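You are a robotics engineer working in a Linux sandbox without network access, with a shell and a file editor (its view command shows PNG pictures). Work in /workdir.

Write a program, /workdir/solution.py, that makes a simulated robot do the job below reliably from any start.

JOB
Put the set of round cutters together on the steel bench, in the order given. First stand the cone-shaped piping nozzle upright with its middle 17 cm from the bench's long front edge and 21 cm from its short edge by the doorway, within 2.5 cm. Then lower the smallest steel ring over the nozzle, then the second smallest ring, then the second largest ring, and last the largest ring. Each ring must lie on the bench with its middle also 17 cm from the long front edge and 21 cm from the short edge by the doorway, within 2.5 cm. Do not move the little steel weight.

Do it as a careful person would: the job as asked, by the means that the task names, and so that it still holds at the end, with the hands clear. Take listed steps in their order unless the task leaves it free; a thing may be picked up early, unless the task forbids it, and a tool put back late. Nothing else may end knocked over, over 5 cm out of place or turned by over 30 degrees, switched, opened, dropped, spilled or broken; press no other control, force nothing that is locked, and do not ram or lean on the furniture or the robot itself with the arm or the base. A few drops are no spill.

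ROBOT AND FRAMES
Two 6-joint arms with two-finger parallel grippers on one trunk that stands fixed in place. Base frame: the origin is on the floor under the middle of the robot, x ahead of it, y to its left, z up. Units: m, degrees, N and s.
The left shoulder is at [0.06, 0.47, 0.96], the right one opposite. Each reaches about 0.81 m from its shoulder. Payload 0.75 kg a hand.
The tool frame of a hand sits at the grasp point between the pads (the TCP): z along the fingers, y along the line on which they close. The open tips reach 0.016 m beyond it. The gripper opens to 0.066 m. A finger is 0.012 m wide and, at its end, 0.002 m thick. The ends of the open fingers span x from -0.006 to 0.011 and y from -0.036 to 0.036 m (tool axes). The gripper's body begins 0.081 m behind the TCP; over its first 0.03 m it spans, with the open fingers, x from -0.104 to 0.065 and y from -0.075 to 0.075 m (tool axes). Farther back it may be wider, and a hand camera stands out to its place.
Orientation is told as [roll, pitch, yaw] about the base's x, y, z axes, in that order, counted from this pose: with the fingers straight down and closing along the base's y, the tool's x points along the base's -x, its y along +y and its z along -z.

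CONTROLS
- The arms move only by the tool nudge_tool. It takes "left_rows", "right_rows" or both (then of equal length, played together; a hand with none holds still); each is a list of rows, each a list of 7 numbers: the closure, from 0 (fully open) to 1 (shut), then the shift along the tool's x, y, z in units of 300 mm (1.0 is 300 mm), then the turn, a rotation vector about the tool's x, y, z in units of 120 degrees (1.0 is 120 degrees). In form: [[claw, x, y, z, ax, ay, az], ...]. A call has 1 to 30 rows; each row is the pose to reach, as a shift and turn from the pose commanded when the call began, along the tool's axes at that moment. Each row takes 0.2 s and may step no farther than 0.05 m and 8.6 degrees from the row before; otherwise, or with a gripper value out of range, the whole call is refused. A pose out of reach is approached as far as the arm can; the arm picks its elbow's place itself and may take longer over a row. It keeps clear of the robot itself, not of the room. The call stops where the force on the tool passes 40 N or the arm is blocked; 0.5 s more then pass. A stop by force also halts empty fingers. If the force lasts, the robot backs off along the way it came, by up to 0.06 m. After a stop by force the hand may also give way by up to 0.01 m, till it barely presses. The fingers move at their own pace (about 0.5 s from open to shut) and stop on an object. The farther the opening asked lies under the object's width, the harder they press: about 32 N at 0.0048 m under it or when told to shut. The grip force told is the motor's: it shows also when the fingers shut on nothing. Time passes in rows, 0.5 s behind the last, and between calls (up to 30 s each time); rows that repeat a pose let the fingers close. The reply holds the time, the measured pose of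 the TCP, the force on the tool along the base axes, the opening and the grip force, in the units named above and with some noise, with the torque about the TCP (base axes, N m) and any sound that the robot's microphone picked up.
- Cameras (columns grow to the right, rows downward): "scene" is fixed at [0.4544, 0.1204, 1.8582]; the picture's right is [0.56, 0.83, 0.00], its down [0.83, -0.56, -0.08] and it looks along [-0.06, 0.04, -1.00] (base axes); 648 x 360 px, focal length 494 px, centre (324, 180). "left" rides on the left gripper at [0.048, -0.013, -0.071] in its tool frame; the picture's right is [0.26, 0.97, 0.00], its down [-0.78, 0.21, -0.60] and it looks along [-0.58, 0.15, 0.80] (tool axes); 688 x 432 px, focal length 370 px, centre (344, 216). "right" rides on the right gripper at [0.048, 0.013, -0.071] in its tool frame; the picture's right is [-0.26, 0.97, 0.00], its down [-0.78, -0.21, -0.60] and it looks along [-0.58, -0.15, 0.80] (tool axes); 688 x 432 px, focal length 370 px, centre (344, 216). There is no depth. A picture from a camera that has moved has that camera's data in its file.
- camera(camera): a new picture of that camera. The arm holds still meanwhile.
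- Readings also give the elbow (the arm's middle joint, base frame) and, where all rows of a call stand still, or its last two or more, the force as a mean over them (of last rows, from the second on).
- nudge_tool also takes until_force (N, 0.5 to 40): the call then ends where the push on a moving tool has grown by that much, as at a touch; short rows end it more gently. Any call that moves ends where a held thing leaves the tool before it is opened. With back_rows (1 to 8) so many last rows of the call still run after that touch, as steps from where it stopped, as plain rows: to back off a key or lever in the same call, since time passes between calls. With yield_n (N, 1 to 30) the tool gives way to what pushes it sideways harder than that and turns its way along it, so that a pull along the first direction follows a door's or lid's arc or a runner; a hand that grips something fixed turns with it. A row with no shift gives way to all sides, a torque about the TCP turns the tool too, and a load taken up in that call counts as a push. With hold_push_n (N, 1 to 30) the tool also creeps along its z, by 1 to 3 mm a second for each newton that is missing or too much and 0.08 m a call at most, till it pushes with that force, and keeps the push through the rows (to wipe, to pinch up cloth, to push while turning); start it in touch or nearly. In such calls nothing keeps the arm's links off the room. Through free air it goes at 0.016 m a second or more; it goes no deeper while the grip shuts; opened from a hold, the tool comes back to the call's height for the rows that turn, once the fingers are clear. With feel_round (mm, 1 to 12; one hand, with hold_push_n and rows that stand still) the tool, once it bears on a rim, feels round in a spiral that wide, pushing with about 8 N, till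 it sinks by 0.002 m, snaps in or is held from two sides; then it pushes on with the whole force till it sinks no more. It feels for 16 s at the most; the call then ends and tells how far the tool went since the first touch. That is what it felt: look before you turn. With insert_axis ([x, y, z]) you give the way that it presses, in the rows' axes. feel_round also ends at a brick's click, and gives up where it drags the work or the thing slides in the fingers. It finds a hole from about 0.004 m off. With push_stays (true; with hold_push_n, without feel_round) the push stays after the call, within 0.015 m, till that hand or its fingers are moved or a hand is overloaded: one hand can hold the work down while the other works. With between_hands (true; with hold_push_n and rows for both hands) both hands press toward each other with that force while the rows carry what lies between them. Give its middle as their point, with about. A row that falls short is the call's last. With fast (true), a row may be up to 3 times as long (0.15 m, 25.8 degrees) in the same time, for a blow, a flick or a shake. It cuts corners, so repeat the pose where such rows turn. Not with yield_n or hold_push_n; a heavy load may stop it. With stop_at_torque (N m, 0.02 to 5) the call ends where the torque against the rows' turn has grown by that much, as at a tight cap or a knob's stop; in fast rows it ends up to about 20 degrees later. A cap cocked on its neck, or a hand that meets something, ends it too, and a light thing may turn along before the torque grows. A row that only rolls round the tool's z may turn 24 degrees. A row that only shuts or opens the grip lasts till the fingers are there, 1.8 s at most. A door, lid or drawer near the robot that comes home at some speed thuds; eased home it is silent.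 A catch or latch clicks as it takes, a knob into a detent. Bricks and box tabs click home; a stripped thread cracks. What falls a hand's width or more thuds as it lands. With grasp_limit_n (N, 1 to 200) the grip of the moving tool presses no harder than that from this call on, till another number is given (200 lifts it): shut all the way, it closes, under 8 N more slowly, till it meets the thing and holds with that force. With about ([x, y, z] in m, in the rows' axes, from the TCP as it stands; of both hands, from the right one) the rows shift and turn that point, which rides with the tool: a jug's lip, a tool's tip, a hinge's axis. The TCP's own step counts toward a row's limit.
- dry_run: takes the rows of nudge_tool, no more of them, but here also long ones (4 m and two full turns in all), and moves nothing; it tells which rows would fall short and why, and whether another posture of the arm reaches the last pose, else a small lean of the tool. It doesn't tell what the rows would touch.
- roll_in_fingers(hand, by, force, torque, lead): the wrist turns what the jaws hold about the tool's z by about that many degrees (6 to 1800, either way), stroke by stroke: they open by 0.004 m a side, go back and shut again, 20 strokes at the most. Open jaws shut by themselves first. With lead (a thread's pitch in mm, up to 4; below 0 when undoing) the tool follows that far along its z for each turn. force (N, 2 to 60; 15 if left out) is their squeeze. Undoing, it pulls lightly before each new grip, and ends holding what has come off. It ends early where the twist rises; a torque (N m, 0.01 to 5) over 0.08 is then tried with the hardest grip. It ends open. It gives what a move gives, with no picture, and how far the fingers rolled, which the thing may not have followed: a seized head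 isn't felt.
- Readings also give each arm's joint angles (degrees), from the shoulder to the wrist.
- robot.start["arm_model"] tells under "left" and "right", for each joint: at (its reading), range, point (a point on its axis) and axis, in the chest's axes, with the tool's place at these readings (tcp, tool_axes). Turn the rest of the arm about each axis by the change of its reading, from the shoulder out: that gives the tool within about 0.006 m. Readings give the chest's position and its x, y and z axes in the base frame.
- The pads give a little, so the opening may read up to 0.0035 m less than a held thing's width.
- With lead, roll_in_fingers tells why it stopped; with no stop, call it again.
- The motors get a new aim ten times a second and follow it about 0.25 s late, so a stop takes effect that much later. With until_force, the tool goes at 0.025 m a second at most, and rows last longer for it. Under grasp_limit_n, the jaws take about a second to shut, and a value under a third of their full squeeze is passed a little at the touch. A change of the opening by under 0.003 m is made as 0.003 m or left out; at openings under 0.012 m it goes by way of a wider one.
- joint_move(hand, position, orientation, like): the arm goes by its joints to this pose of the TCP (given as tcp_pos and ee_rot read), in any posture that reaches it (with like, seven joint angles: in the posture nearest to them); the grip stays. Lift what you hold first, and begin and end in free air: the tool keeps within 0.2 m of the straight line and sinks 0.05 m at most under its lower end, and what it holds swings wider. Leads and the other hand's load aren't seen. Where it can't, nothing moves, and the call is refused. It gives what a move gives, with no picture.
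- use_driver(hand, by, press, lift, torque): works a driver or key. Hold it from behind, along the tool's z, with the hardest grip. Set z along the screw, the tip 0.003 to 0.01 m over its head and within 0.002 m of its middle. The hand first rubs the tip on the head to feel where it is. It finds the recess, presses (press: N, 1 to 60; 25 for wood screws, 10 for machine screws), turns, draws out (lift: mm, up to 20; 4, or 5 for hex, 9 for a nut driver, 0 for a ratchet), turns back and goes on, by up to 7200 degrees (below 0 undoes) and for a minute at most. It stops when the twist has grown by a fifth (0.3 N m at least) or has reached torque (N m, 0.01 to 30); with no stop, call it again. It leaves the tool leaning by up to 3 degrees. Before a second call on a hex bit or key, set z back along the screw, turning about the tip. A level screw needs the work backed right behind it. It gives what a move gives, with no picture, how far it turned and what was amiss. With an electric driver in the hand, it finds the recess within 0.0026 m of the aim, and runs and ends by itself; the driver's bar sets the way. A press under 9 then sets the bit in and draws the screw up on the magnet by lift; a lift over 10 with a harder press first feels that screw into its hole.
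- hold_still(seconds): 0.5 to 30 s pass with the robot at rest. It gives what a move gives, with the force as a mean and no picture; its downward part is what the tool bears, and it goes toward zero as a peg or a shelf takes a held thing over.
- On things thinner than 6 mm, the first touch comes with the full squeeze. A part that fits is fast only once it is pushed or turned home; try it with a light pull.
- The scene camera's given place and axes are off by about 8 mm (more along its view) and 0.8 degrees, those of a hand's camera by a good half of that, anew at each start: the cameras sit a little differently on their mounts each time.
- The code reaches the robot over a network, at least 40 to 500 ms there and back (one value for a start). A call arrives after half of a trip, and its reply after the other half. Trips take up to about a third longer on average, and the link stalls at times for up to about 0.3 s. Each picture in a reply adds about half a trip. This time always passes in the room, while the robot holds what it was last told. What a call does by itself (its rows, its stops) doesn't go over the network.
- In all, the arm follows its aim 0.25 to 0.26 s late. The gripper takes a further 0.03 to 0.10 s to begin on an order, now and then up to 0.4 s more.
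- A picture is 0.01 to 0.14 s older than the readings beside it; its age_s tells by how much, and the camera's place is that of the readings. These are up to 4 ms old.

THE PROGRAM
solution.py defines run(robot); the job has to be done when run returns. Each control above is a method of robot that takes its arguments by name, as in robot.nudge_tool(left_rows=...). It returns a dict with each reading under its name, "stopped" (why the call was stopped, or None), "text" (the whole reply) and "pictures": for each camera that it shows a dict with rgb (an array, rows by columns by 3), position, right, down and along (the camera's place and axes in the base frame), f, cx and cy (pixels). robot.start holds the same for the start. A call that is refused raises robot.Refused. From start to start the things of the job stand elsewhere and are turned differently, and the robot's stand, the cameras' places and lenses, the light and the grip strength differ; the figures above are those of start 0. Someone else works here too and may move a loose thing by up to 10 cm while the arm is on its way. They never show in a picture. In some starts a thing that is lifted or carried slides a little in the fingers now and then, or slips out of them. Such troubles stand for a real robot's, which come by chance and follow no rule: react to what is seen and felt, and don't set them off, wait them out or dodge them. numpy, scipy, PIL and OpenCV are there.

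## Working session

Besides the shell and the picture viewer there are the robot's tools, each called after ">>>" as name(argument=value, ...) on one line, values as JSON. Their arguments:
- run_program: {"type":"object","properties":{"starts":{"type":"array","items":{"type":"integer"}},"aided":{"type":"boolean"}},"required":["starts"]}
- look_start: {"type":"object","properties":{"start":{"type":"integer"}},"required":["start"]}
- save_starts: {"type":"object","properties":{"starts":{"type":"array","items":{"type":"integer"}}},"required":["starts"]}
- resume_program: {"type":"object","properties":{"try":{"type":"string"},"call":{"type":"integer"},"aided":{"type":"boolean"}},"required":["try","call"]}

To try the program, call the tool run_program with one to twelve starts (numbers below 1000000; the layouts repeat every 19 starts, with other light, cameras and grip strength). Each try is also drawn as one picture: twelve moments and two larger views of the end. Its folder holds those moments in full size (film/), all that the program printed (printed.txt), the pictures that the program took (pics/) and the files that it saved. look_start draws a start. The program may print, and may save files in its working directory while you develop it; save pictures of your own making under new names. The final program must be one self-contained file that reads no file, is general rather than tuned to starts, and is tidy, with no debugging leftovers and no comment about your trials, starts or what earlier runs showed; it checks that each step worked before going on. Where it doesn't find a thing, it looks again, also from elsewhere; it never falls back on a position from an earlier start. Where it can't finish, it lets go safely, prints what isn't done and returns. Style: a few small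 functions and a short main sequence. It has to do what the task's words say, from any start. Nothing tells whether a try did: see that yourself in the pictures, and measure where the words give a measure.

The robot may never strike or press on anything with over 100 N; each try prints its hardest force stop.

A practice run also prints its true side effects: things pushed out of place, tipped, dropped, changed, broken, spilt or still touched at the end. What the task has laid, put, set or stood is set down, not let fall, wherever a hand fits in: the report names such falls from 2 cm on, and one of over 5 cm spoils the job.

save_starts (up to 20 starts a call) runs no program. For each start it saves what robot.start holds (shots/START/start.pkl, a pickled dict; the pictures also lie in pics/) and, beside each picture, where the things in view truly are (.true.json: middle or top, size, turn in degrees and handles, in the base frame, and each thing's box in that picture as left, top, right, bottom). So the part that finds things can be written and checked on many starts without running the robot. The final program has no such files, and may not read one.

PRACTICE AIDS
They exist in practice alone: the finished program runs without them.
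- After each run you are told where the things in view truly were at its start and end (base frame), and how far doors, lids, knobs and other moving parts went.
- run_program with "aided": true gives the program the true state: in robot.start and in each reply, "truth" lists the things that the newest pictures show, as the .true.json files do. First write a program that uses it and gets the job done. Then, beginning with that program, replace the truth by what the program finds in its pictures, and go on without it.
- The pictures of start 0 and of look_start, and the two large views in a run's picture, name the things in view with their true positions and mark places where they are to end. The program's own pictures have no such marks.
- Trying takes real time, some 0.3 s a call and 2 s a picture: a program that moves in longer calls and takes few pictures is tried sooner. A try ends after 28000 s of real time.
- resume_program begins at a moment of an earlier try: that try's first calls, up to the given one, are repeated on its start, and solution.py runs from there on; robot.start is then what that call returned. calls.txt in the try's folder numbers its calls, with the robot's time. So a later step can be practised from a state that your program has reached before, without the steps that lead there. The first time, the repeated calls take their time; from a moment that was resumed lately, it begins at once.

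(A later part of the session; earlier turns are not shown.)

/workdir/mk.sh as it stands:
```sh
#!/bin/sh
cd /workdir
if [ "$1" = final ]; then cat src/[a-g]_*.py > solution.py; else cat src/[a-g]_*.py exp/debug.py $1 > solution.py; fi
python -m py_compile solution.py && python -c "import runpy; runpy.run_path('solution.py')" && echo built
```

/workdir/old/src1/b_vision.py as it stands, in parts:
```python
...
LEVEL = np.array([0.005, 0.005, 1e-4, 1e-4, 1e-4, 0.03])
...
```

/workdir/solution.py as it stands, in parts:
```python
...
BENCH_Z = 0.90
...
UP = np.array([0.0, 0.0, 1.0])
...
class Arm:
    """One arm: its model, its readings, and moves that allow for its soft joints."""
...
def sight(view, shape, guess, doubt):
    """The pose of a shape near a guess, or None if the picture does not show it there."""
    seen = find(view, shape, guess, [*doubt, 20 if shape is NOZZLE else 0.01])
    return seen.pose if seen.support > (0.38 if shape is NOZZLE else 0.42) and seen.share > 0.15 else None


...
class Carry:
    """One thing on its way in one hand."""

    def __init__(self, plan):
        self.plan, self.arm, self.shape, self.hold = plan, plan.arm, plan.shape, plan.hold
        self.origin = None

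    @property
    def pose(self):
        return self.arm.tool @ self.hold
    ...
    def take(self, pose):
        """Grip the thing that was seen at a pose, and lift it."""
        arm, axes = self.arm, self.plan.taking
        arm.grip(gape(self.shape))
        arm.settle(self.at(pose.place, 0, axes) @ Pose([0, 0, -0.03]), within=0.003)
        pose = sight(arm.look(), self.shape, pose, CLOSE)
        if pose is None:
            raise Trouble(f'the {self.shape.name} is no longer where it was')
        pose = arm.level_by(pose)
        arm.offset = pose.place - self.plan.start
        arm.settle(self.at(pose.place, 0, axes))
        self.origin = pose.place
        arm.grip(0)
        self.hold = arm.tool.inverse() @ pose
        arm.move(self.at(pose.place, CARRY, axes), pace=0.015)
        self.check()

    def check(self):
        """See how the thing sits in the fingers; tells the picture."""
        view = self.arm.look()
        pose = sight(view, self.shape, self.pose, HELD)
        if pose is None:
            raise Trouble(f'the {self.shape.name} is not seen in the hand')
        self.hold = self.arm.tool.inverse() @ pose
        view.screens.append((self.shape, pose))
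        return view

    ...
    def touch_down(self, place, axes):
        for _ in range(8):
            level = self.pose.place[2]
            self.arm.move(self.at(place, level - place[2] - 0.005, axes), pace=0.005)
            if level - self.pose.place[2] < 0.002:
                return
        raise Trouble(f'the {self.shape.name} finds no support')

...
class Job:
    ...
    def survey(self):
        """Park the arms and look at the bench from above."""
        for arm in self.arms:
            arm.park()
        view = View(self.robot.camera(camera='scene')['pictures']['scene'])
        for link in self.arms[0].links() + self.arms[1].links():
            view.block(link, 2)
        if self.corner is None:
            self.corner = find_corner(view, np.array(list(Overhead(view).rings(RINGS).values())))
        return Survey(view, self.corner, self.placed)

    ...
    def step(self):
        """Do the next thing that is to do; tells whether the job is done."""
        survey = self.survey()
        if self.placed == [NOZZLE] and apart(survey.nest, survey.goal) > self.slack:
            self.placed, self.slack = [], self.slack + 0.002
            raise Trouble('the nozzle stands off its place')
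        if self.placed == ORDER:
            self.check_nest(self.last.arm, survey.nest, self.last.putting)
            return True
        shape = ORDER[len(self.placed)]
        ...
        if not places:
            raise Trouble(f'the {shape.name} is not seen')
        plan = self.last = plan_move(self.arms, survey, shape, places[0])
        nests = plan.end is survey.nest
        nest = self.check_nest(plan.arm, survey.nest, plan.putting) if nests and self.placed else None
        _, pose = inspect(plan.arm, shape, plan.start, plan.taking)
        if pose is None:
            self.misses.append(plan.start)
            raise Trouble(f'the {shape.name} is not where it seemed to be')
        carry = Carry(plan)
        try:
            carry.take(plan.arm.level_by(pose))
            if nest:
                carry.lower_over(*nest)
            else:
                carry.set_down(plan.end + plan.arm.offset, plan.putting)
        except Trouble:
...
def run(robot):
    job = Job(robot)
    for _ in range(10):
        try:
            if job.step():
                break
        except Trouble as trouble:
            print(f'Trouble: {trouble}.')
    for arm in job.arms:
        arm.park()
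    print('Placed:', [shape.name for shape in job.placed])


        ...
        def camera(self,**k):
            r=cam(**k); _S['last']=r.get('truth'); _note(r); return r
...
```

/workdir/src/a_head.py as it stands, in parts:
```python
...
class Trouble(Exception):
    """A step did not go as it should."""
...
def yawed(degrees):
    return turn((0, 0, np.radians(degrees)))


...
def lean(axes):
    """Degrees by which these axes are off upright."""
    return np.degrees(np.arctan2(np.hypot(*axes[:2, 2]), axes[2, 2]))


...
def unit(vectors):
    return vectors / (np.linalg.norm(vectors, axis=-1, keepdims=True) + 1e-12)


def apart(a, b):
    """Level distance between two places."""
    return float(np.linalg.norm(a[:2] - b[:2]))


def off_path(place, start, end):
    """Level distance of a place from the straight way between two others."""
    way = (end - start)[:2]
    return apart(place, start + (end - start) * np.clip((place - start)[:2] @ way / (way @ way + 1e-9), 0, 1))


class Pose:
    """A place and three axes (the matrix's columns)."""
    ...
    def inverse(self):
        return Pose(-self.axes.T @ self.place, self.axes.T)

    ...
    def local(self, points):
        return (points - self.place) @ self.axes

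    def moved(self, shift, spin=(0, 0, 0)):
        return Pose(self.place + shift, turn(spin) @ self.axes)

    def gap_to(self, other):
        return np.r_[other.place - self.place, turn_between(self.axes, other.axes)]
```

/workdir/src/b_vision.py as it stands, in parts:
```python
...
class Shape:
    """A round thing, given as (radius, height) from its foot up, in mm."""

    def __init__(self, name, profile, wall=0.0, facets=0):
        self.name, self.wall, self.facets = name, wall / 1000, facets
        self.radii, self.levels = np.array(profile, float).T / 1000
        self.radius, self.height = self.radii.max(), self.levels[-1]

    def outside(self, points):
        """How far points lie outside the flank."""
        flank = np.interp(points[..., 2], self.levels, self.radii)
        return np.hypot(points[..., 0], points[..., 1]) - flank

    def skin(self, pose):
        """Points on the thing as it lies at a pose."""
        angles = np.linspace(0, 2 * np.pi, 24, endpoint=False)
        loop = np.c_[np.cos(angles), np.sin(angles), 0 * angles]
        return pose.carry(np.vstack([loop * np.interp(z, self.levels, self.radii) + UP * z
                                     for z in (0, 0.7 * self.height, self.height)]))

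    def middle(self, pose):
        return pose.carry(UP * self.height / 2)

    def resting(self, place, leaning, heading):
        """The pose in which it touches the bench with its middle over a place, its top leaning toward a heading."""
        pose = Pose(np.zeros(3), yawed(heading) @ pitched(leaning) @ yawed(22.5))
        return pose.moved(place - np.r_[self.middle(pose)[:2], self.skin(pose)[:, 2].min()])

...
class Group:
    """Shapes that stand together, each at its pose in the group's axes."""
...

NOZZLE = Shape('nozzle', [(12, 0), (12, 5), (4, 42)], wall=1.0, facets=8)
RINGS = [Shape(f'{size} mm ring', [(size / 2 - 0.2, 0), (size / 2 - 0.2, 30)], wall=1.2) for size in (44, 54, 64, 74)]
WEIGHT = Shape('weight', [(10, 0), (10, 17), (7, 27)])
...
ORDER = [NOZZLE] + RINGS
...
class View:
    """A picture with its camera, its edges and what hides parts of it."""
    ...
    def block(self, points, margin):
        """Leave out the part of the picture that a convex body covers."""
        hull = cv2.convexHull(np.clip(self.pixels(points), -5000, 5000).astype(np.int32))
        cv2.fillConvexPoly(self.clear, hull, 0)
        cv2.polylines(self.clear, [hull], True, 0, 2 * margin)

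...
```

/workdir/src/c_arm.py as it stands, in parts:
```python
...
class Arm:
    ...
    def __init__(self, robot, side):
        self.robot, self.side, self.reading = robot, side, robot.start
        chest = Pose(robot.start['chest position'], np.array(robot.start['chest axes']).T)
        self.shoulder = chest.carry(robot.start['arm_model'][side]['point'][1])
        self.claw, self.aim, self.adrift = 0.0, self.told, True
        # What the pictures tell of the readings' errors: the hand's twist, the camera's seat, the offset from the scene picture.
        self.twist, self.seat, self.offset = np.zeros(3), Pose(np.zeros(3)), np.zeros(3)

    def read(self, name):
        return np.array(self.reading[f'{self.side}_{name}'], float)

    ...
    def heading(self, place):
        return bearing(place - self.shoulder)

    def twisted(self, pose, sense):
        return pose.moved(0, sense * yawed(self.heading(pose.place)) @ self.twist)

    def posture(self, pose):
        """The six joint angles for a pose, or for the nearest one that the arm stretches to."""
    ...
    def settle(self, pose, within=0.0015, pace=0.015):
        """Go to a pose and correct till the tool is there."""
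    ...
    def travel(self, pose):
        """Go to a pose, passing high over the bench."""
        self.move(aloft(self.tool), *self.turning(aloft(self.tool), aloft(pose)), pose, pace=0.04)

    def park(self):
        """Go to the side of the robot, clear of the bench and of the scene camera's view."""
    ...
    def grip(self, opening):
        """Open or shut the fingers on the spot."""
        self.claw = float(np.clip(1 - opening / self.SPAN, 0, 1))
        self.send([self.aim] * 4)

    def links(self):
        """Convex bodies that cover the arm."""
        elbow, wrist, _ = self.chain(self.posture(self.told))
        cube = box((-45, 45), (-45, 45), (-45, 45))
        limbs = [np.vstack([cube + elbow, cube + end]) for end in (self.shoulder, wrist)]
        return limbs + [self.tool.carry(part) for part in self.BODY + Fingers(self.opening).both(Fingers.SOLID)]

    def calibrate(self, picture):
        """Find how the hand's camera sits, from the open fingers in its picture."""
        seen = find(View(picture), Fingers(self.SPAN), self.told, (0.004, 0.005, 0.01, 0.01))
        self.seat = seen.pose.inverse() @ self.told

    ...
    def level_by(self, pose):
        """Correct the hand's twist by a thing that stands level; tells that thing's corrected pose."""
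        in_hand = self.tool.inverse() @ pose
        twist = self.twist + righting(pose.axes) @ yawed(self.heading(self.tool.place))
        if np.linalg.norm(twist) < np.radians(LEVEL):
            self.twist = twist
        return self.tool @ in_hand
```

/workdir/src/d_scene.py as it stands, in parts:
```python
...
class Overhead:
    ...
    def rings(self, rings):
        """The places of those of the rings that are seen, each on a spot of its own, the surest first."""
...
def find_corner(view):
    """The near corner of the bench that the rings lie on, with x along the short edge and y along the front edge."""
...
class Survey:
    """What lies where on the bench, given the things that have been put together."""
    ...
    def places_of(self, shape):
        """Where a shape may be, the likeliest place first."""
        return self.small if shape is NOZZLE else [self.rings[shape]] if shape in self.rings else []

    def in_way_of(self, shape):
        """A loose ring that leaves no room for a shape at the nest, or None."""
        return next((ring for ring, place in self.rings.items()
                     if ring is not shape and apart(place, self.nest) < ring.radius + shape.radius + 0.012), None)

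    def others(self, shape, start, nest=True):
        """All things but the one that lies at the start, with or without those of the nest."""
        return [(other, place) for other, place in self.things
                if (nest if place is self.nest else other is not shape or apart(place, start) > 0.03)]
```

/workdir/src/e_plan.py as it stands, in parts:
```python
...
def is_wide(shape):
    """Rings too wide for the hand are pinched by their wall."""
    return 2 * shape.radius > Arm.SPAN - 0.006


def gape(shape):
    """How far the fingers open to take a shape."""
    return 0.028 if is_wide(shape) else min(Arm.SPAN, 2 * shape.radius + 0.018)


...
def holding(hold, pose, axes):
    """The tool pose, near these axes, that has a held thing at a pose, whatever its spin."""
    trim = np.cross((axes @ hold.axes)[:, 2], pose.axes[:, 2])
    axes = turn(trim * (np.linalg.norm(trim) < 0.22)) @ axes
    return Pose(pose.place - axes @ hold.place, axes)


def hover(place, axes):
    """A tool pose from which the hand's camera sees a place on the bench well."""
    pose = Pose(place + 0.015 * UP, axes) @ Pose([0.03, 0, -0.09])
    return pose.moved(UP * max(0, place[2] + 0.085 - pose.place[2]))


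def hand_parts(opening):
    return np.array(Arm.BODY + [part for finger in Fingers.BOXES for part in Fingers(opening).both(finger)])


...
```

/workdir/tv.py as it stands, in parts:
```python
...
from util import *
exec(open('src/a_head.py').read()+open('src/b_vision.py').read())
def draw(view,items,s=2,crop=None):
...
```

```bash
cd /workdir && cat > src/f_job.py <<'E'


# ---------------------------------------------------------------- looking with the hand

# How far off a guess may be: metres level and upward, and degrees of lean.
ANYWHERE, ROUGH, NEAR, CLOSE, BESIDE = (0.03, 0.006, 10), (0.016, 0.007, 3), (0.007, 0.004, 2), (0.003, 0.003, 1.5), (0.003, 0.0005, 0.1)
HELD, SLID = (0.003, 0.003, 3), (0.008, 0.008, 10)


def sighting(view, shape, guess, doubt):
    return find(view, shape, guess, (*doubt, 20 if shape is NOZZLE else 0.01))


def sight(view, shape, guess, doubt, share=0.15):
    """The pose of a shape near a guess, or None if the picture does not show it there."""
    seen = sighting(view, shape, guess, doubt)
    plain = seen.support > (0.4 if shape is NOZZLE else 0.43) and seen.share > share
    return seen.pose if plain and abs(seen.pose.place[2] - guess.place[2]) < 0.002 + 2 * doubt[1] else None


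def is_weight(view, pose):
    """Whether what was taken for the nozzle looks more like the weight."""
    place = NOZZLE.middle(pose) * [1, 1, 0] + UP * NOZZLE.skin(pose)[:, 2].min()
    return sighting(view, WEIGHT, Pose(place), NEAR).support > sighting(view, NOZZLE, pose, CLOSE).support


def seek(view, shape, place):
    """The pose of a shape about a place, however it has come to lie, or None."""
    guesses = [Pose(place), Pose(place + 0.028 * UP * (shape in RINGS))]
    guesses += [shape.resting(place, leaning, heading) for leaning in shape.leanings for heading in range(0, 360, 30)]
    best = max((sighting(view, shape, guess, ANYWHERE) for guess in guesses), key=lambda seen: seen.score)
    return best.pose if best.support > 0.5 and best.share > 0.5 else None


def views_of(arm, place, axes):
    """Pictures of a place on the bench, from one side and then from another."""
    for shift in ([0, 0, 0], [0.012, 0.025, -0.04]):
        arm.travel(hover(place, axes) @ Pose(shift))
        yield arm.look()


def inspect(arm, shape, expected, axes):
    """Find a shape where it is expected or near there; tells its pose as the arm has it, or None."""
    guess = expected.moved(arm.offset)
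    place = np.r_[shape.middle(guess)[:2], BENCH_Z + arm.offset[2]]
    for view in views_of(arm, place, axes):
        pose = sight(view, shape, guess, ROUGH, 0.5) or seek(view, shape, place)
        if pose and not (shape is NOZZLE and is_weight(view, pose)):
            return arm.level_by(pose)
    return None


def read_nest(arm, placed, place, axes):
    """Look at the things that were put together; tells the pose of each one that is there, from the outermost in."""
    best = {}
    for view in views_of(arm, place + arm.offset, axes):
        found, pose = {}, Pose(place + arm.offset)
        for shape in placed[::-1]:
            pose = sight(view, shape, pose, BESIDE if found else ROUGH, 0.15 if found else 0.5)
            if pose is None:
                break
            found[shape] = pose
            view.screens.append((shape, pose))
        if len(found) > len(best):
            outer = found[placed[-1]]
            correction = arm.level_by(outer) @ outer.inverse()
            best = {shape: correction @ pose for shape, pose in found.items()}
        if len(best) == len(placed):
            break
    return best


# ---------------------------------------------------------------- handling

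class Carry:
    """One thing on its way in one hand."""
    OVER_RINGS, OVER_TIP = 0.04, NOZZLE.height + 0.012

    def __init__(self, plan, others):
        self.plan, self.arm, self.shape, self.hold = plan, plan.arm, plan.shape, plan.hold
        self.origin, self.height = None, self.OVER_RINGS
        if any(other is NOZZLE and off_path(place, plan.start.place, plan.end.place) < plan.shape.radius + 0.02
               for other, place in others):
            self.height = self.OVER_TIP

    @property
    def pose(self):
        return self.arm.tool @ self.hold

    def at(self, pose, height=0.0, axes=None):
        """The tool pose that has the thing so high over a pose."""
        return holding(self.hold, pose.moved(height * UP), self.plan.putting if axes is None else axes)

    def grasp(self, pose):
        """The tool pose that grips the thing at a pose, with the fingertips off the bench."""
        tool = self.at(pose, 0, self.plan.taking)
        room = tool.carry(hand_parts(gape(self.shape)))[..., 2].min() - self.shape.skin(pose)[:, 2].min()
        return tool.moved(UP * max(0, 0.001 - room))

    def take(self, pose):
        """Grip the thing that was seen at a pose, and lift it."""
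        arm, shape = self.arm, self.shape
        arm.grip(gape(shape))
        arm.travel(self.grasp(pose) @ Pose([0, 0, -0.045]))
        arm.settle(self.grasp(pose) @ Pose([0, 0, -0.03]), within=0.003)
        pose = sight(arm.look(), shape, pose, CLOSE)
        if pose is None:
            raise Trouble(f'the {shape.name} is no longer where it was')
        pose = arm.level_by(pose)
        arm.settle(self.grasp(pose), within=0.002)
        arm.grip(0)
        if not self.gripped():
            raise Trouble(f'the fingers did not get the {shape.name}')
        self.origin, self.hold = pose, arm.tool.inverse() @ pose
        arm.move(arm.tool.moved(self.height * UP), pace=0.015)

    def gripped(self):
        """Whether the fingers stand as far apart as the thing is thick."""
        width = 2 * self.shape.radius
        least, most = (0.0005, 0.007) if is_wide(self.shape) else (min(width - 0.008, width * 0.8 - 0.01), width + 0.003)
        return least < self.arm.opening < most

    def check(self):
        """See how the thing sits in the fingers; tells the picture."""
        view = self.arm.look()
        pose = self.gripped() and (sight(view, self.shape, self.pose, HELD) or sight(view, self.shape, self.pose, SLID))
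        if not pose:
            raise Trouble(f'the {self.shape.name} is not seen in the hand')
        self.hold = self.arm.tool.inverse() @ pose
        view.screens.append((self.shape, pose))
        return view

    def set_down(self, pose):
        """Carry the thing to a pose and set it on the bench."""
        self.arm.move(self.at(pose, self.height))
        self.check()
        self.arm.settle(self.at(pose, 0.012), within=0.002)
        self.touch_down()

    def touch_down(self):
        """Sink straight down till the bench bears the thing."""
        start = self.arm.tool
        for _ in range(8):
            level = self.arm.tool.place[2]
            self.arm.move(start.moved(UP * (level - start.place[2] - 0.005)), pace=0.005)
            if level - self.arm.tool.place[2] < 0.002:
                return
        raise Trouble(f'the {self.shape.name} finds no support')

    def lower_over(self, found):
        """Carry a ring over the nozzle's tip and lower it round the things that were found in the nest."""
        arm, (inner, nest) = self.arm, next(iter(found.items()))
        group = Group([(shape, nest.inverse() @ pose) for shape, pose in found.items()])
        short = Pose(nest.place + (self.shape.radius + 0.025) * unit(self.origin.place - nest.place))
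        arm.move(self.at(short, self.OVER_RINGS))
        self.check()
        arm.settle(self.at(short, self.OVER_TIP), within=0.003)
        arm.move(self.at(nest, self.OVER_TIP), pace=0.015)
        play = self.shape.radius - inner.radius
        for count in range(9):
            nest = sight(self.check(), group, nest, CLOSE if count else NEAR, 0.1)
            if nest is None:
                raise Trouble(f'the nest is not seen through the {self.shape.name}')
            foot = nest.inverse() @ self.pose
            aside, over = np.hypot(*foot.place[:2]), foot.place[2] - inner.height
            if lean(foot.axes) > 13:
                raise Trouble(f'the {self.shape.name} has turned in the fingers')
            if over < -0.005 and aside < play and lean(foot.axes) < 6:
                break
            if aside < 0.3 * play and over < 0.011:
                arm.move(self.at(nest, 0.02), pace=0.006)
            else:
                arm.settle(self.at(nest, max(0.037, min(foot.place[2], 0.05) * (aside > 0.012))), within=0.001)
        else:
            raise Trouble(f'the {self.shape.name} does not go over the {inner.name}')
        arm.settle(self.at(nest, 0.011), within=0.002, pace=0.006)
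        if not is_wide(self.shape):
            self.touch_down()

    def put_away(self):
        """Set the thing where it came from, or aside if it did not stand there, as long as the fingers have it."""
        if self.origin and self.gripped():
            pose, axes = (self.origin, self.plan.taking) if self.plan.nests else (self.plan.end.moved(self.arm.offset), None)
            self.arm.move(self.arm.tool.moved(UP * max(0, self.OVER_TIP + pose.place[2] - self.pose.place[2])),
                          self.at(pose, self.OVER_TIP, axes), self.at(pose, 0.02, axes), pace=0.015)
            self.touch_down()

    def let_go(self):
        self.arm.grip(max(self.arm.opening, 0.014 if is_wide(self.shape) else gape(self.shape)))
        self.arm.move(self.arm.tool @ Pose([0, 0, -0.05]), pace=0.015)
        self.arm.grip(Arm.SPAN)


# ---------------------------------------------------------------- the job

class Job:
    """What has been put together so far, and where the other things were last seen or looked for in vain."""

    def __init__(self, robot):
        self.robot, self.corner, self.placed, self.plan = robot, None, [], None
        self.arms = [Arm(robot, side) for side in ('left', 'right')]
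        self.last, self.misses, self.slack = {}, [], 0.008
        for arm in self.arms:
            arm.calibrate(robot.start['pictures'][arm.side])

    def survey(self):
        """Park the arms and look at the bench from above."""
        for arm in self.arms:
            arm.park()
        view = View(self.robot.camera(camera='scene')['pictures']['scene'])
        for link in self.arms[0].links() + self.arms[1].links():
            view.block(link, 2)
        self.corner = self.corner or find_corner(view)
        return Survey(view, self.corner, self.placed)

    def lead(self, survey, shape):
        """The most likely place of a shape among those that were searched least."""
        last = self.last.get(shape, survey.goal)
        spots = survey.places_of(shape)
        near = [spot for spot in spots if apart(spot, last) < 0.12 or shape not in self.last]
        round_about = [last + yawed(yaw) @ [far, 0, 0] for far in (0.08, 0.18) for yaw in range(0, 360, 60)]
        places = near[:2] + [last] + spots + [place for place in round_about if (self.corner.local(place)[:2] > 0.02).all()]
        return min(places, key=lambda place: sum(apart(place, miss) < 0.015 for miss in self.misses))

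    def locate(self, survey, shape, aside):
        """Find a shape with a hand's camera; tells the plan for it and its pose as that arm has it."""
        expected = Pose(self.lead(survey, shape))
        self.misses.append(expected.place)
        for _ in range(3):
            on_nest = bool(self.placed) and apart(shape.middle(expected), survey.nest) < shape.radius + self.placed[-1].radius
            plan = plan_move(self.arms, survey, shape, expected, aside or on_nest)
            pose = inspect(plan.arm, shape, expected, plan.taking)
            if pose is None:
                break
            seen = pose.moved(-plan.arm.offset)
            self.last[shape] = np.r_[shape.middle(seen)[:2], BENCH_Z]
            if np.linalg.norm(seen.place - expected.place) < 0.022 and lean(expected.axes.T @ seen.axes) < LEVEL:
                self.misses.clear()
                plan.arm.offset = pose.place - expected.place
                return plan, pose
            expected = seen
        raise Trouble(f'the {shape.name} is not where it seemed to be')

    def check_nest(self, survey, plan):
        """See that all that was placed still lies together; tells the pose of each, from the outermost in."""
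        found = read_nest(plan.arm, self.placed, survey.nest, plan.putting)
        if not found:
            self.last[self.placed[-1]] = survey.nest
            raise Trouble(f'the {self.placed.pop().name} does not lie in its place')
        plan.arm.offset = found[self.placed[-1]].place - survey.nest
        return found

    def step(self):
        """Do the next thing that is to do; tells whether the job is done."""
        survey = self.survey()
        if self.placed == [NOZZLE] and apart(survey.nest, survey.goal) > self.slack:
            self.placed, self.slack = [], self.slack + 0.002
            return False
        if self.placed == ORDER:
            return len(self.check_nest(survey, self.plan)) == len(ORDER)
        due = ORDER[len(self.placed)]
        shape = survey.in_way_of(due) or due
        plan, pose = self.locate(survey, shape, shape is not due)
        self.plan = plan
        if shape is due and self.placed and apart(plan.start.place, survey.nest) < 0.012 and lean(pose.axes) < LEVEL \
                and plan.start.place[2] < BENCH_Z + 0.012:
            self.placed.append(shape)
            return False
        found = self.check_nest(survey, plan) if plan.nests and self.placed else None
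        carry = Carry(plan, survey.others(shape, plan.start.place, not plan.nests))
        try:
            carry.take(pose)
            if found:
                carry.lower_over(found)
            else:
                carry.set_down(plan.end.moved(plan.arm.offset))
        except Trouble:
            carry.put_away()
            raise
        finally:
            if carry.origin:
                self.last[shape] = np.r_[(shape.middle(carry.pose) - plan.arm.offset)[:2], BENCH_Z]
            carry.let_go()
        self.placed += [shape] * plan.nests
        return False


def run(robot):
    job, done = Job(robot), False
    for _ in range(16):
        try:
            done = job.step()
        except (Trouble, robot.Refused) as trouble:
            print(f'Trouble: {trouble}')
        if done:
            break
    for arm in job.arms:
        arm.park()
    print('Done.' if done else 'Not done.', 'Placed:', [shape.name for shape in job.placed])
E
python - <<'E'
p='src/b_vision.py'; s=open(p).read()
s=s.replace('''given as (radius, height) from its foot up, in mm."""

    def __init__(self, name, profile, wall=0.0, facets=0):
        self.name, self.wall, self.facets = name, wall / 1000, facets''','''given as (radius, height) from its foot up, in mm, and the degrees it may lean by after a fall."""

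    def __init__(self, name, profile, wall=0.0, facets=0, leanings=()):
        self.name, self.wall, self.facets, self.leanings = name, wall / 1000, facets, leanings''')
s=s.replace("wall=1.0, facets=8)","wall=1.0, facets=8, leanings=[102])").replace("30)], wall=1.2) for size in (44, 54, 64, 74)]","30)], wall=1.2, leanings=[25, 90])\n         for size in (44, 54, 64, 74)]")
open(p,'w').write(s)
E
cat > exp/debug.py <<'E'


# ---- development only
import pickle, time, sys
np.set_printoptions(precision=1,suppress=True,linewidth=200)
_S=dict(joints=[],n=0,log=[],scene=[],t=time.time(),truth={},f=None)
_find,_send,_move,_look,_run,_survey,_plan=find,Arm.send,Arm.move,Arm.look,run,Job.survey,plan_move
_print=print
def _log(*a): _print(*a,file=_S['f'],flush=True)
def print(*a): _log(*a); _print(f"#{_S['n']}",*[str(x)[:150] for x in a])
def _nm(s): return getattr(s,'name',type(s).__name__)
def _by(k):
    f=sys._getframe(k)
    while f.f_code.co_name in('sight','sighting','<genexpr>','settle','travel','views_of'): f=f.f_back
    return f.f_code.co_name
def find(view,shape,guess,doubt,tries=8):
    r=_find(view,shape,guess,doubt,tries)
    if hasattr(view,'n'):
        g=guess.gap_to(r.pose); by=_by(2)
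        if by!='seek' or r.support>.45: _log(f'   pic{view.n} {_nm(shape)} sup {r.support:.2f} share {r.share:.2f} d',g[:3]*1000,np.degrees(g[3:]),'lean %.0f'%lean(r.pose.axes),by)
        P=lambda p:(p.place,p.axes)
        _S['log'][view.n]['fits'].append(dict(shape=[(_nm(s),P(a)) for s,a in shape.parts] if isinstance(shape,Group) else _nm(shape),guess=P(guess),doubt=doubt,pose=P(r.pose),support=r.support,share=r.share,score=r.score,screens=[(_nm(s),P(a)) for s,a in view.screens],by=by))
        if isinstance(shape,Group):
            ft=r.pose.inverse()@view.screens[-1][1]; _log('      foot',ft.place@r.pose.axes.T*1000,'lean %.1f'%lean(ft.axes))
    return r
def _note(reading):
    for o in reading.get('truth') or []:
        _S['truth']['r%d'%round(max(o['size'][:2])*1000) if o['name']=='pastry ring' else o['name']]=o
def look(self):
    v=_look(self); v.n=len(_S['log'])
    _S['log'].append(dict(rgb=cv2.imencode('.jpg',v.rgb,[1,98])[1] if 0 else cv2.imencode('.png',v.rgb)[1],camera=(v.camera.place,v.camera.axes),f=v.focal,centre=v.centre,tool=(self.tool.place,self.tool.axes),opening=self.opening,side=self.side,fits=[],truth=_S.get('last'),call=_S['n']))
    return v
def send(self,aims):
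    try: _send(self,aims)
    except Trouble: _log('   STOP in',_by(3),self.reading['stopped'],self.read('wrist_force')); raise
    _note(self.reading)
def move(self,*poses,**k):
    q0=self.posture(self.told); o0=self.posture(self.aim)
    _move(self,*poses,**k); q=self.posture(self.told)
    _S['joints'].append(dict(side=self.side,q0=q0,o0=o0,q=q,o=self.posture(self.aim),w=self.posture(self.twisted(poses[-1],-1)),n=len(poses),by=sys._getframe(1).f_code.co_name,reach=apart(poses[-1].place,self.shoulder),claw=self.claw,F=self.read('wrist_force')))
    g=poses[-1].gap_to(self.tool); R=yawed(self.heading(poses[-1].place))
    _log(f" #{_S['n']} {self.side[0]} {_by(2)} z{(poses[-1].place[2]-BENCH_Z)*1000:.0f} err",g[:3]@R*1000,'%.1f'%np.degrees(np.linalg.norm(g[3:])),'F',(self.read('wrist_force')@R).round().astype(int),'o%.1f'%(self.opening*1000))
def _surv(self):
    s=_survey(self); _S['job']=self
    _log('SURVEY goal',s.goal[:2]*1000,'nest off',(s.nest-s.goal)[:2]*1000,{r.name[:2]:(p[:2]*1000).round().astype(int).tolist() for r,p in s.rings.items()},[(p[:2]*1000).round().astype(int).tolist() for p in s.small],'t',int(time.time()-_S['t']),'call',_S['n'])
    return s
def plan_move(*a,**k):
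    p=_plan(*a,**k); ax=p.hold.inverse().axes
    print('PLAN %s %s %+.0f s%.1f%s'%(p.shape.name[:6],p.arm.side[0],np.degrees(np.arctan2(ax[0,2],-ax[2,2])),p.strain,'' if p.nests else ' ASIDE')+(' lean %.0f>%.0f'%(lean(p.start.axes),lean(p.end.axes)) if lean(p.start.axes)>1 else ''))
    _log('   ',p.start.place*1000,p.end.place[:2]*1000,'offset',p.arm.offset*1000,'twist',np.degrees(p.arm.twist)); return p
Arm.send,Arm.move,Arm.look,Job.survey=send,move,look,_surv
def run(robot):
    _S['f']=open('log.txt','w'); robot0=robot
    class R:
        def __getattr__(self,k):
            a=getattr(robot0,k)
            if k not in('nudge_tool','camera','joint_move','hold_still'): return a
            def call(**kw):
                _S['n']+=1; r=a(**kw)
                if k=='camera':
                    _S['last']=r.get('truth'); _note(r)
                    if kw['camera']=='scene': _S['scene'].append(r['pictures']['scene'])
                if k=='joint_move': _log('   joint_move',kw['hand'],r['stopped'],r[kw['hand']+'_joint angles'])
                return r
            return call
    try: _run(R())
    finally:
        pickle.dump(_S['log'],open('data.pkl','wb')); pickle.dump(_S['joints'],open('joints.pkl','wb'));  print('real',int(time.time()-_S['t']),'pics',len(_S['log']))
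E
./mk.sh
```

```text
built
```

>>> run_program(starts=[0,11])

```text
start 0: the program ran to its end; ended at 703 s after 324 calls; force stops 0; side effects: none; picture: runs/016_start0/film.png
truly, at the start (base frame, m): star piping nozzle middle [0.546, 0.296, 0.921], turned -176.0 degrees; main bench top [1.039, 0.403, 0.9], turned -45.0 degrees; pastry ring middle [0.654, 0.233, 0.915], turned 44.0 degrees; pastry ring middle [0.431, 0.106, 0.915], turned -43.0 degrees; pastry ring middle [0.494, 0.052, 0.915], turned 42.0 degrees; pastry ring middle [0.398, 0.033, 0.915], turned -45.0 degrees; bench scraper middle [0.604, 0.005, 0.911], turned -55.0 degrees; test weight middle [0.67, 0.32, 0.913], turned -45.0 degrees
truly, at the end (base frame, m): star piping nozzle middle [0.486, 0.165, 0.921], turned 160.0 degrees; pastry ring middle [0.632, 0.268, 0.915], turned 37.0 degrees; pastry ring middle [0.431, 0.106, 0.915], turned -43.0 degrees; pastry ring middle [0.494, 0.052, 0.915], turned 42.0 degrees; pastry ring middle [0.398, 0.033, 0.915], turned -45.0 degrees
#3 PLAN nozzle l +10 s0.1
#24 PLAN 44 mm  l -30 s1.8
#52 Trouble: the nest is not seen through the 44 mm ring
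#55 PLAN 44 mm  l -30 s1.7
#67 Trouble: the 44 mm ring is no longer where it was
#70 PLAN 44 mm  l -25 s1.2
#99 Trouble: the nest is not seen through the 44 mm ring
#102 PLAN 44 mm  l -25 s1.2
#129 Trouble: the nest is not seen through the 44 mm ring
#132 PLAN 44 mm  l -25 s1.2
#158 Trouble: the nest is not seen through the 44 mm ring
#161 PLAN 44 mm  l -25 s1.2
#164 PLAN 44 mm  l -30 s1.8
#191 Trouble: the nest is not seen through the 44 mm ring
#194 PLAN 44 mm  l -25 s1.2
#201 Trouble: the nozzle does not lie in its place
#204 PLAN nozzle l +10 s0.1
#224 PLAN 44 mm  l -25 s1.8
#231 Trouble: the nozzle does not lie in its place
#234 PLAN nozzle l +10 s0.1
#255 PLAN 44 mm  l -25 s1.3
#262 Trouble: the nozzle does not lie in its place
#265 PLAN nozzle l +10 s0.2
#284 PLAN 44 mm  l -25 s1.4
#291 Trouble: the nozzle does not lie in its place
#294 PLAN nozzle l +10 s0.1
#315 PLAN 44 mm  l -25 s1.6
#322 Trouble: the nozzle does not lie in its place
#324 Not done. Placed: []
#324 real 2341 pics 59

start 11: the program ran to its end; ended at 932 s after 437 calls; force stops 0; side effects: none; picture: runs/016_start11/film.png
truly, at the start (base frame, m): star piping nozzle middle [0.52, 0.252, 0.921], turned 101.0 degrees; pastry ring middle [0.652, 0.185, 0.915], turned -91.0 degrees; pastry ring middle [0.445, 0.106, 0.915], turned -128.0 degrees; pastry ring middle [0.502, 0.021, 0.915], turned -45.0 degrees; pastry ring middle [0.399, 0.0, 0.915], turned 142.0 degrees; bench scraper middle [0.62, -0.011, 0.911], turned -55.0 degrees; test weight middle [0.686, 0.304, 0.913], turned -45.0 degrees
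truly, at the end (base frame, m): star piping nozzle middle [0.55, 0.097, 0.921], turned 139.0 degrees; pastry ring middle [0.549, 0.098, 0.915], turned -126.0 degrees; pastry ring middle [0.549, 0.098, 0.915], turned -128.0 degrees; pastry ring middle [0.548, 0.097, 0.915], turned -53.0 degrees; pastry ring middle [0.549, 0.096, 0.915], turned 164.0 degrees
#3 PLAN nozzle l +25 s0.9
#12 Trouble: the nozzle is no longer where it was
#14 PLAN nozzle l +25 s0.9
#35 PLAN 44 mm  l -35 s2.2
#65 Trouble: the nest is not seen through the 44 mm ring
#69 PLAN nozzle l +25 s6.3
#89 PLAN 44 mm  l -35 s2.1
#117 PLAN 54 mm  l -30 s1.4
#166 PLAN 64 mm  l -35 s2.8
#216 Trouble: something is in the way of the left hand
#219 PLAN 64 mm  l -35 s2.5
#246 Trouble: the nest is not seen through the 64 mm ring
#249 PLAN 64 mm  l -35 s2.5
#301 Trouble: the 64 mm ring does not go over the 54 mm ring
#304 PLAN 64 mm  l -30 s2.5
#318 Trouble: the 64 mm ring is no longer where it was
#321 PLAN 64 mm  l -30 s2.4
#335 Trouble: the 64 mm ring is no longer where it was
#338 PLAN 64 mm  l -25 s1.9
#393 PLAN 74 mm  l -25 s1.3
#437 Done. Placed: ['nozzle', '44 mm ring', '54 mm ring', '64 mm ring', '74 mm ring']
#437 real 2923 pics 95
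```

```bash
cd /workdir && sed -n 1,75p runs/016_start0/log.txt | cut -c1-125; grep -n "read_nest" runs/016_start0/log.txt | grep pic | cut -c1-120
```

```text
   joint_move left None [6.3, -32.2, 0.0, 114.2, -0.1, 99.2, 0.5]
   joint_move right None [6.4, -32.3, 0.0, 114.2, -0.2, 99.2, 0.4]
SURVEY goal [484.4 166.6] nest off [0. 0.] {'44': [652, 234], '54': [432, 104], '74': [400, 32], '64': [496, 52]} [[544, 294]
PLAN nozzle l +10 s0.1
    [544. 294. 900.] [484.4 166.6] offset [0. 0. 0.] twist [0. 0. 0.]
 #4 l inspect z98 err [-0.9 -0.6 -0.8] 0.2 F [3 2 7] o66.0
   pic0 nozzle sup 0.64 share 1.00 d [-0.6 -4.   5.9] [-3.2 -1.5 12.4] lean 4 inspect
   pic0 weight sup 0.41 share 1.00 d [ 2.6 -0.2 -3. ] [ 1.1 -1.2  0. ] lean 2 is_weight
   pic0 nozzle sup 0.65 share 1.00 d [-0.1  0.   0.3] [-0.1 -0.3 -0.4] lean 4 is_weight
 #7 l take z77 err [-0.3  1.2  2.1] 0.4 F [2 1 7] o42.1
 #8 l take z62 err [-0.3 -1.3 -0.5] 0.2 F [3 1 7] o42.1
   pic1 nozzle sup 0.55 share 1.00 d [3.  1.2 0.2] [ 0.7 -0.1  3.4] lean 1 take
 #10 l take z33 err [-0.3  0.8 -0.1] 0.4 F [3 1 7] o42.1
 #12 l take z73 err [-1.4 -1.5 -3. ] 0.4 F [ -2   0 -10] o16.3
 #13 l set_down z72 err [0.4 0.2 0.9] 0.2 F [-22   1  -6] o16.3
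   pic2 nozzle sup 0.57 share 0.74 d [-0.1  0.7  1.6] [-0.6 -1.8  1.4] lean 2 check
 #15 l set_down z43 err [ 1.2 -1.   2. ] 0.5 F [-4 -1  3] o16.3
 #16 l set_down z43 err [-0.6  0.1 -1.8] 0.4 F [ 5 -1  6] o16.3
 #17 l touch_down z36 err [0.3 0.4 1.6] 0.2 F [ 4 -1  7] o16.3
 #18 l touch_down z32 err [0.6 0.  0.5] 0.5 F [ 6  1 11] o16.3
 #19 l touch_down z28 err [0.5 0.1 4.8] 0.4 F [-9  1 10] o16.3
 #21 l let_go z75 err [-1.8 -1.1 -4.7] 0.3 F [ 0  0 -9] o42.3
 #23 l park z190 err [-0.2 -2.   0.2] 0.8 F [11 -1  6] o66.0
SURVEY goal [484.4 166.6] nest off [1.6 1.4] {'44': [652, 234], '54': [432, 104], '74': [400, 32], '64': [496, 52]} [[670, 32
PLAN 44 mm  l -30 s1.8
    [652. 234. 900.] [486. 168.] offset [-3.5  0.9  3.4] twist [1.6 2.6 0. ]
 #26 l inspect z111 err [-1.2  0.4 -5.2] 0.7 F [-25  -1  -5] o66.0
   pic3 44 mm ring sup 0.74 share 1.00 d [ 2.4 -1.2  3.9] [-0.1  3.1  0. ] lean 3 inspect
 #28 l read_nest z116 err [-1.2  0.4  1. ] 0.6 F [3 1 6] o66.0
   pic4 nozzle sup 0.45 share 1.00 d [ -2.7  -1.9 -10. ] [-1.1 -1.5 60. ] lean 2 read_nest
 #31 l take z73 err [-2.7  1.5  0.5] 0.4 F [-22  -2  -4] o62.1
 #32 l take z60 err [-0.1  0.1 -1.3] 0.3 F [-24  -1  -1] o62.1
   pic5 44 mm ring sup 0.60 share 1.00 d [-0.6  1.2 -1.5] [-1.1 -2.   0. ] lean 2 take
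 #34 l take z32 err [-0.4 -2.1 -1.8] 0.3 F [4 3 7] o62.1
 #35 l take z32 err [-0.3 -2.2 -1.9] 0.5 F [-1 -1  4] o62.1
 #36 l take z32 err [-0.9  0.7 -5.4] 0.7 F [-19  -2   0] o62.1
 #37 l take z32 err [0.4 1.9 0.9] 0.4 F [10  0 -5] o62.1
 #39 l take z75 err [-0.2  0.9 -0.4] 0.2 F [-2 -1 -9] o42.6
 #40 l lower_over z69 err [0.9 2.  3.8] 0.4 F [22  4 -1] o42.6
   pic6 44 mm ring sup 0.51 share 0.85 d [2.1 0.8 2.7] [ 2.4 -0.   0. ] lean 2 check
 #42 l lower_over z80 err [-0.6  0.2  1.5] 0.4 F [21  3 -1] o42.6
 #43 l lower_over z78 err [-2.4  0.8 -0.6] 0.3 F [20  4 -1] o42.6
   pic7 44 mm ring sup 0.60 share 0.85 d [-0.5  0.2  0.2] [ 0.6  0.5 -0. ] lean 1 check
   pic7 Group sup 0.42 share 1.00 d [ 1.9  4.3 -3.6] [ 1.3 -0.5 -0. ] lean 1 lower_over
      foot [-4.  -2.1 57.1] lean 1.5
 #45 l put_away z51 err [-0.7  1.7  0.8] 0.2 F [4 1 6] o42.6
 #46 l touch_down z47 err [-0.1 -0.  -2.2] 0.1 F [5 1 6] o42.6
 #47 l touch_down z40 err [ 0.1  0.1 -1.8] 0.0 F [5 0 6] o42.6
 #48 l touch_down z33 err [-0.5 -0.1  0.3] 0.0 F [4 0 7] o42.6
 #49 l touch_down z28 err [ 1.2 -0.3  4.4] 0.7 F [6 0 9] o42.6
 #51 l let_go z70 err [0.7 0.3 1.2] 0.1 F [24  1 -1] o61.6
Trouble: the nest is not seen through the 44 mm ring
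 #54 l park z190 err [-2.2  1.2  0.4] 0.4 F [11  0  4] o65.5
SURVEY goal [484.4 166.6] nest off [1.6 1.4] {'44': [650, 234], '54': [432, 104], '74': [400, 32], '64': [496, 52]} [[670, 32
PLAN 44 mm  l -30 s1.7
    [650. 234. 900.] [486. 168.] offset [-2.2 -1.6 -1.7] twist [2.3 3.6 0. ]
 #57 l inspect z106 err [ 1.  -3.9 -3.4] 0.8 F [-24  -1  -5] o65.5
   pic8 44 mm ring sup 0.75 share 1.00 d [1.6 2.9 8. ] [ 1.   3.4 -0. ] lean 4 inspect
 #59 l read_nest z115 err [-2.2  1.3 -2.6] 0.2 F [2 3 6] o65.5
   pic9 nozzle sup 0.45 share 1.00 d [-4.5 -1.8 -8.9] [ -0.   -0.9 -30.7] lean 1 read_nest
 #62 l take z72 err [ 1.6  1.5 -2.1] 0.3 F [-24  -1  -3] o61.6
 #63 l take z59 err [ 1.3 -0.8 -0.5] 0.3 F [-24  -1  -3] o61.6
   pic10 44 mm ring sup 0.02 share 1.00 d [-0.1 -0.6  0.4] [-0.1  0.   0. ] lean 0 take
 #66 l let_go z102 err [-0.1  0.2  1.9] 0.2 F [25  2  1] o61.6
Trouble: the 44 mm ring is no longer where it was
 #69 l park z190 err [-2.3  2.4  1.3] 0.8 F [11  1  7] o65.5
SURVEY goal [484.4 166.6] nest off [1.6 1.4] {'44': [626, 284], '54': [432, 104], '74': [400, 32], '64': [496, 52]} [[670, 32
PLAN 44 mm  l -25 s1.2
    [626. 284. 900.] [486. 168.] offset [-1.1 -1.8 -1.5] twist [2.3 0.9 0. ]
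 #72 l inspect z108 err [-2.6 -0.6 -8.5] 1.2 F [-18   0  -3] o65.5
   pic11 44 mm ring sup 0.78 share 1.00 d [ 1.7 -1.7  4.7] [-0.2 -2.2  0. ] lean 2 inspect
 #74 l read_nest z112 err [-0.8 -2.   2. ] 0.6 F [ 4 -2  7] o65.5
   pic12 nozzle sup 0.42 share 1.00 d [-7.6  5.2 -1. ] [ 3.6 -5.2 43.4] lean 6 read_nest
 #77 l take z70 err [-0.5 -2.8  0.9] 0.2 F [-16   1  -2] o61.6
 #78 l take z56 err [0.2 0.5 0.8] 0.3 F [-8  1  3] o61.6
30:   pic4 nozzle sup 0.45 share 1.00 d [ -2.7  -1.9 -10. ] [-1.1 -1.5 60. ] lean 2 read_nest
60:   pic9 nozzle sup 0.45 share 1.00 d [-4.5 -1.8 -8.9] [ -0.   -0.9 -30.7] lean 1 read_nest
73:   pic12 nozzle sup 0.42 share 1.00 d [-7.6  5.2 -1. ] [ 3.6 -5.2 43.4] lean 6 read_nest
104:   pic17 nozzle sup 0.45 share 1.00 d [-2.6 -0.8 -6.9] [ 2.8 -3.9 46.8] lean 5 read_nest
133:   pic22 nozzle sup 0.44 share 1.00 d [-8.5 -1.5 -5.7] [-1.4 -5.6 50.2] lean 6 read_nest
165:   pic28 nozzle sup 0.51 share 1.00 d [17.1  8.8 -1.2] [ -1.   -3.  -37.2] lean 3 read_nest
195:   pic33 nozzle sup 0.38 share 1.00 d [-7.6 -0.8 -1. ] [ 2.2 -2.5 34.4] lean 3 read_nest
197:   pic34 nozzle sup 0.35 share 1.00 d [-6.7  1.7 -2.3] [ 0.3  0.8 16.5] lean 1 read_nest
226:   pic39 nozzle sup 0.38 share 1.00 d [-8.3  6.  -6.1] [ 7.3 -5.5 26.5] lean 9 read_nest
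228:   pic40 nozzle sup 0.36 share 1.00 d [-5.8  5.7  2.9] [  0.    4.2 -76.4] lean 4 read_nest
258:   pic45 nozzle sup 0.38 share 1.00 d [-8.1  1.1 -4.4] [ 2.1 -3.3 43.1] lean 4 read_nest
260:   pic46 nozzle sup 0.34 share 1.00 d [-5.3  1.8 -1.9] [ -2.   -0.4 -77.5] lean 2 read_nest
288:   pic51 nozzle sup 0.37 share 1.00 d [-1.1  1.4 -4.9] [ 2.4  2.3 -5.5] lean 3 read_nest
290:   pic52 nozzle sup 0.35 share 1.00 d [ 6.1 -1.6 -2.3] [  1.9  -2.5 -67.1] lean 3 read_nest
320:   pic57 nozzle sup 0.39 share 1.00 d [-8.1  0.5 -9.3] [ 2.5 -1.6 40.1] lean 3 read_nest
322:   pic58 nozzle sup 0.39 share 1.00 d [-7.1 -0.1 -3. ] [  1.9  -3.9 -61.6] lean 4 read_nest
```

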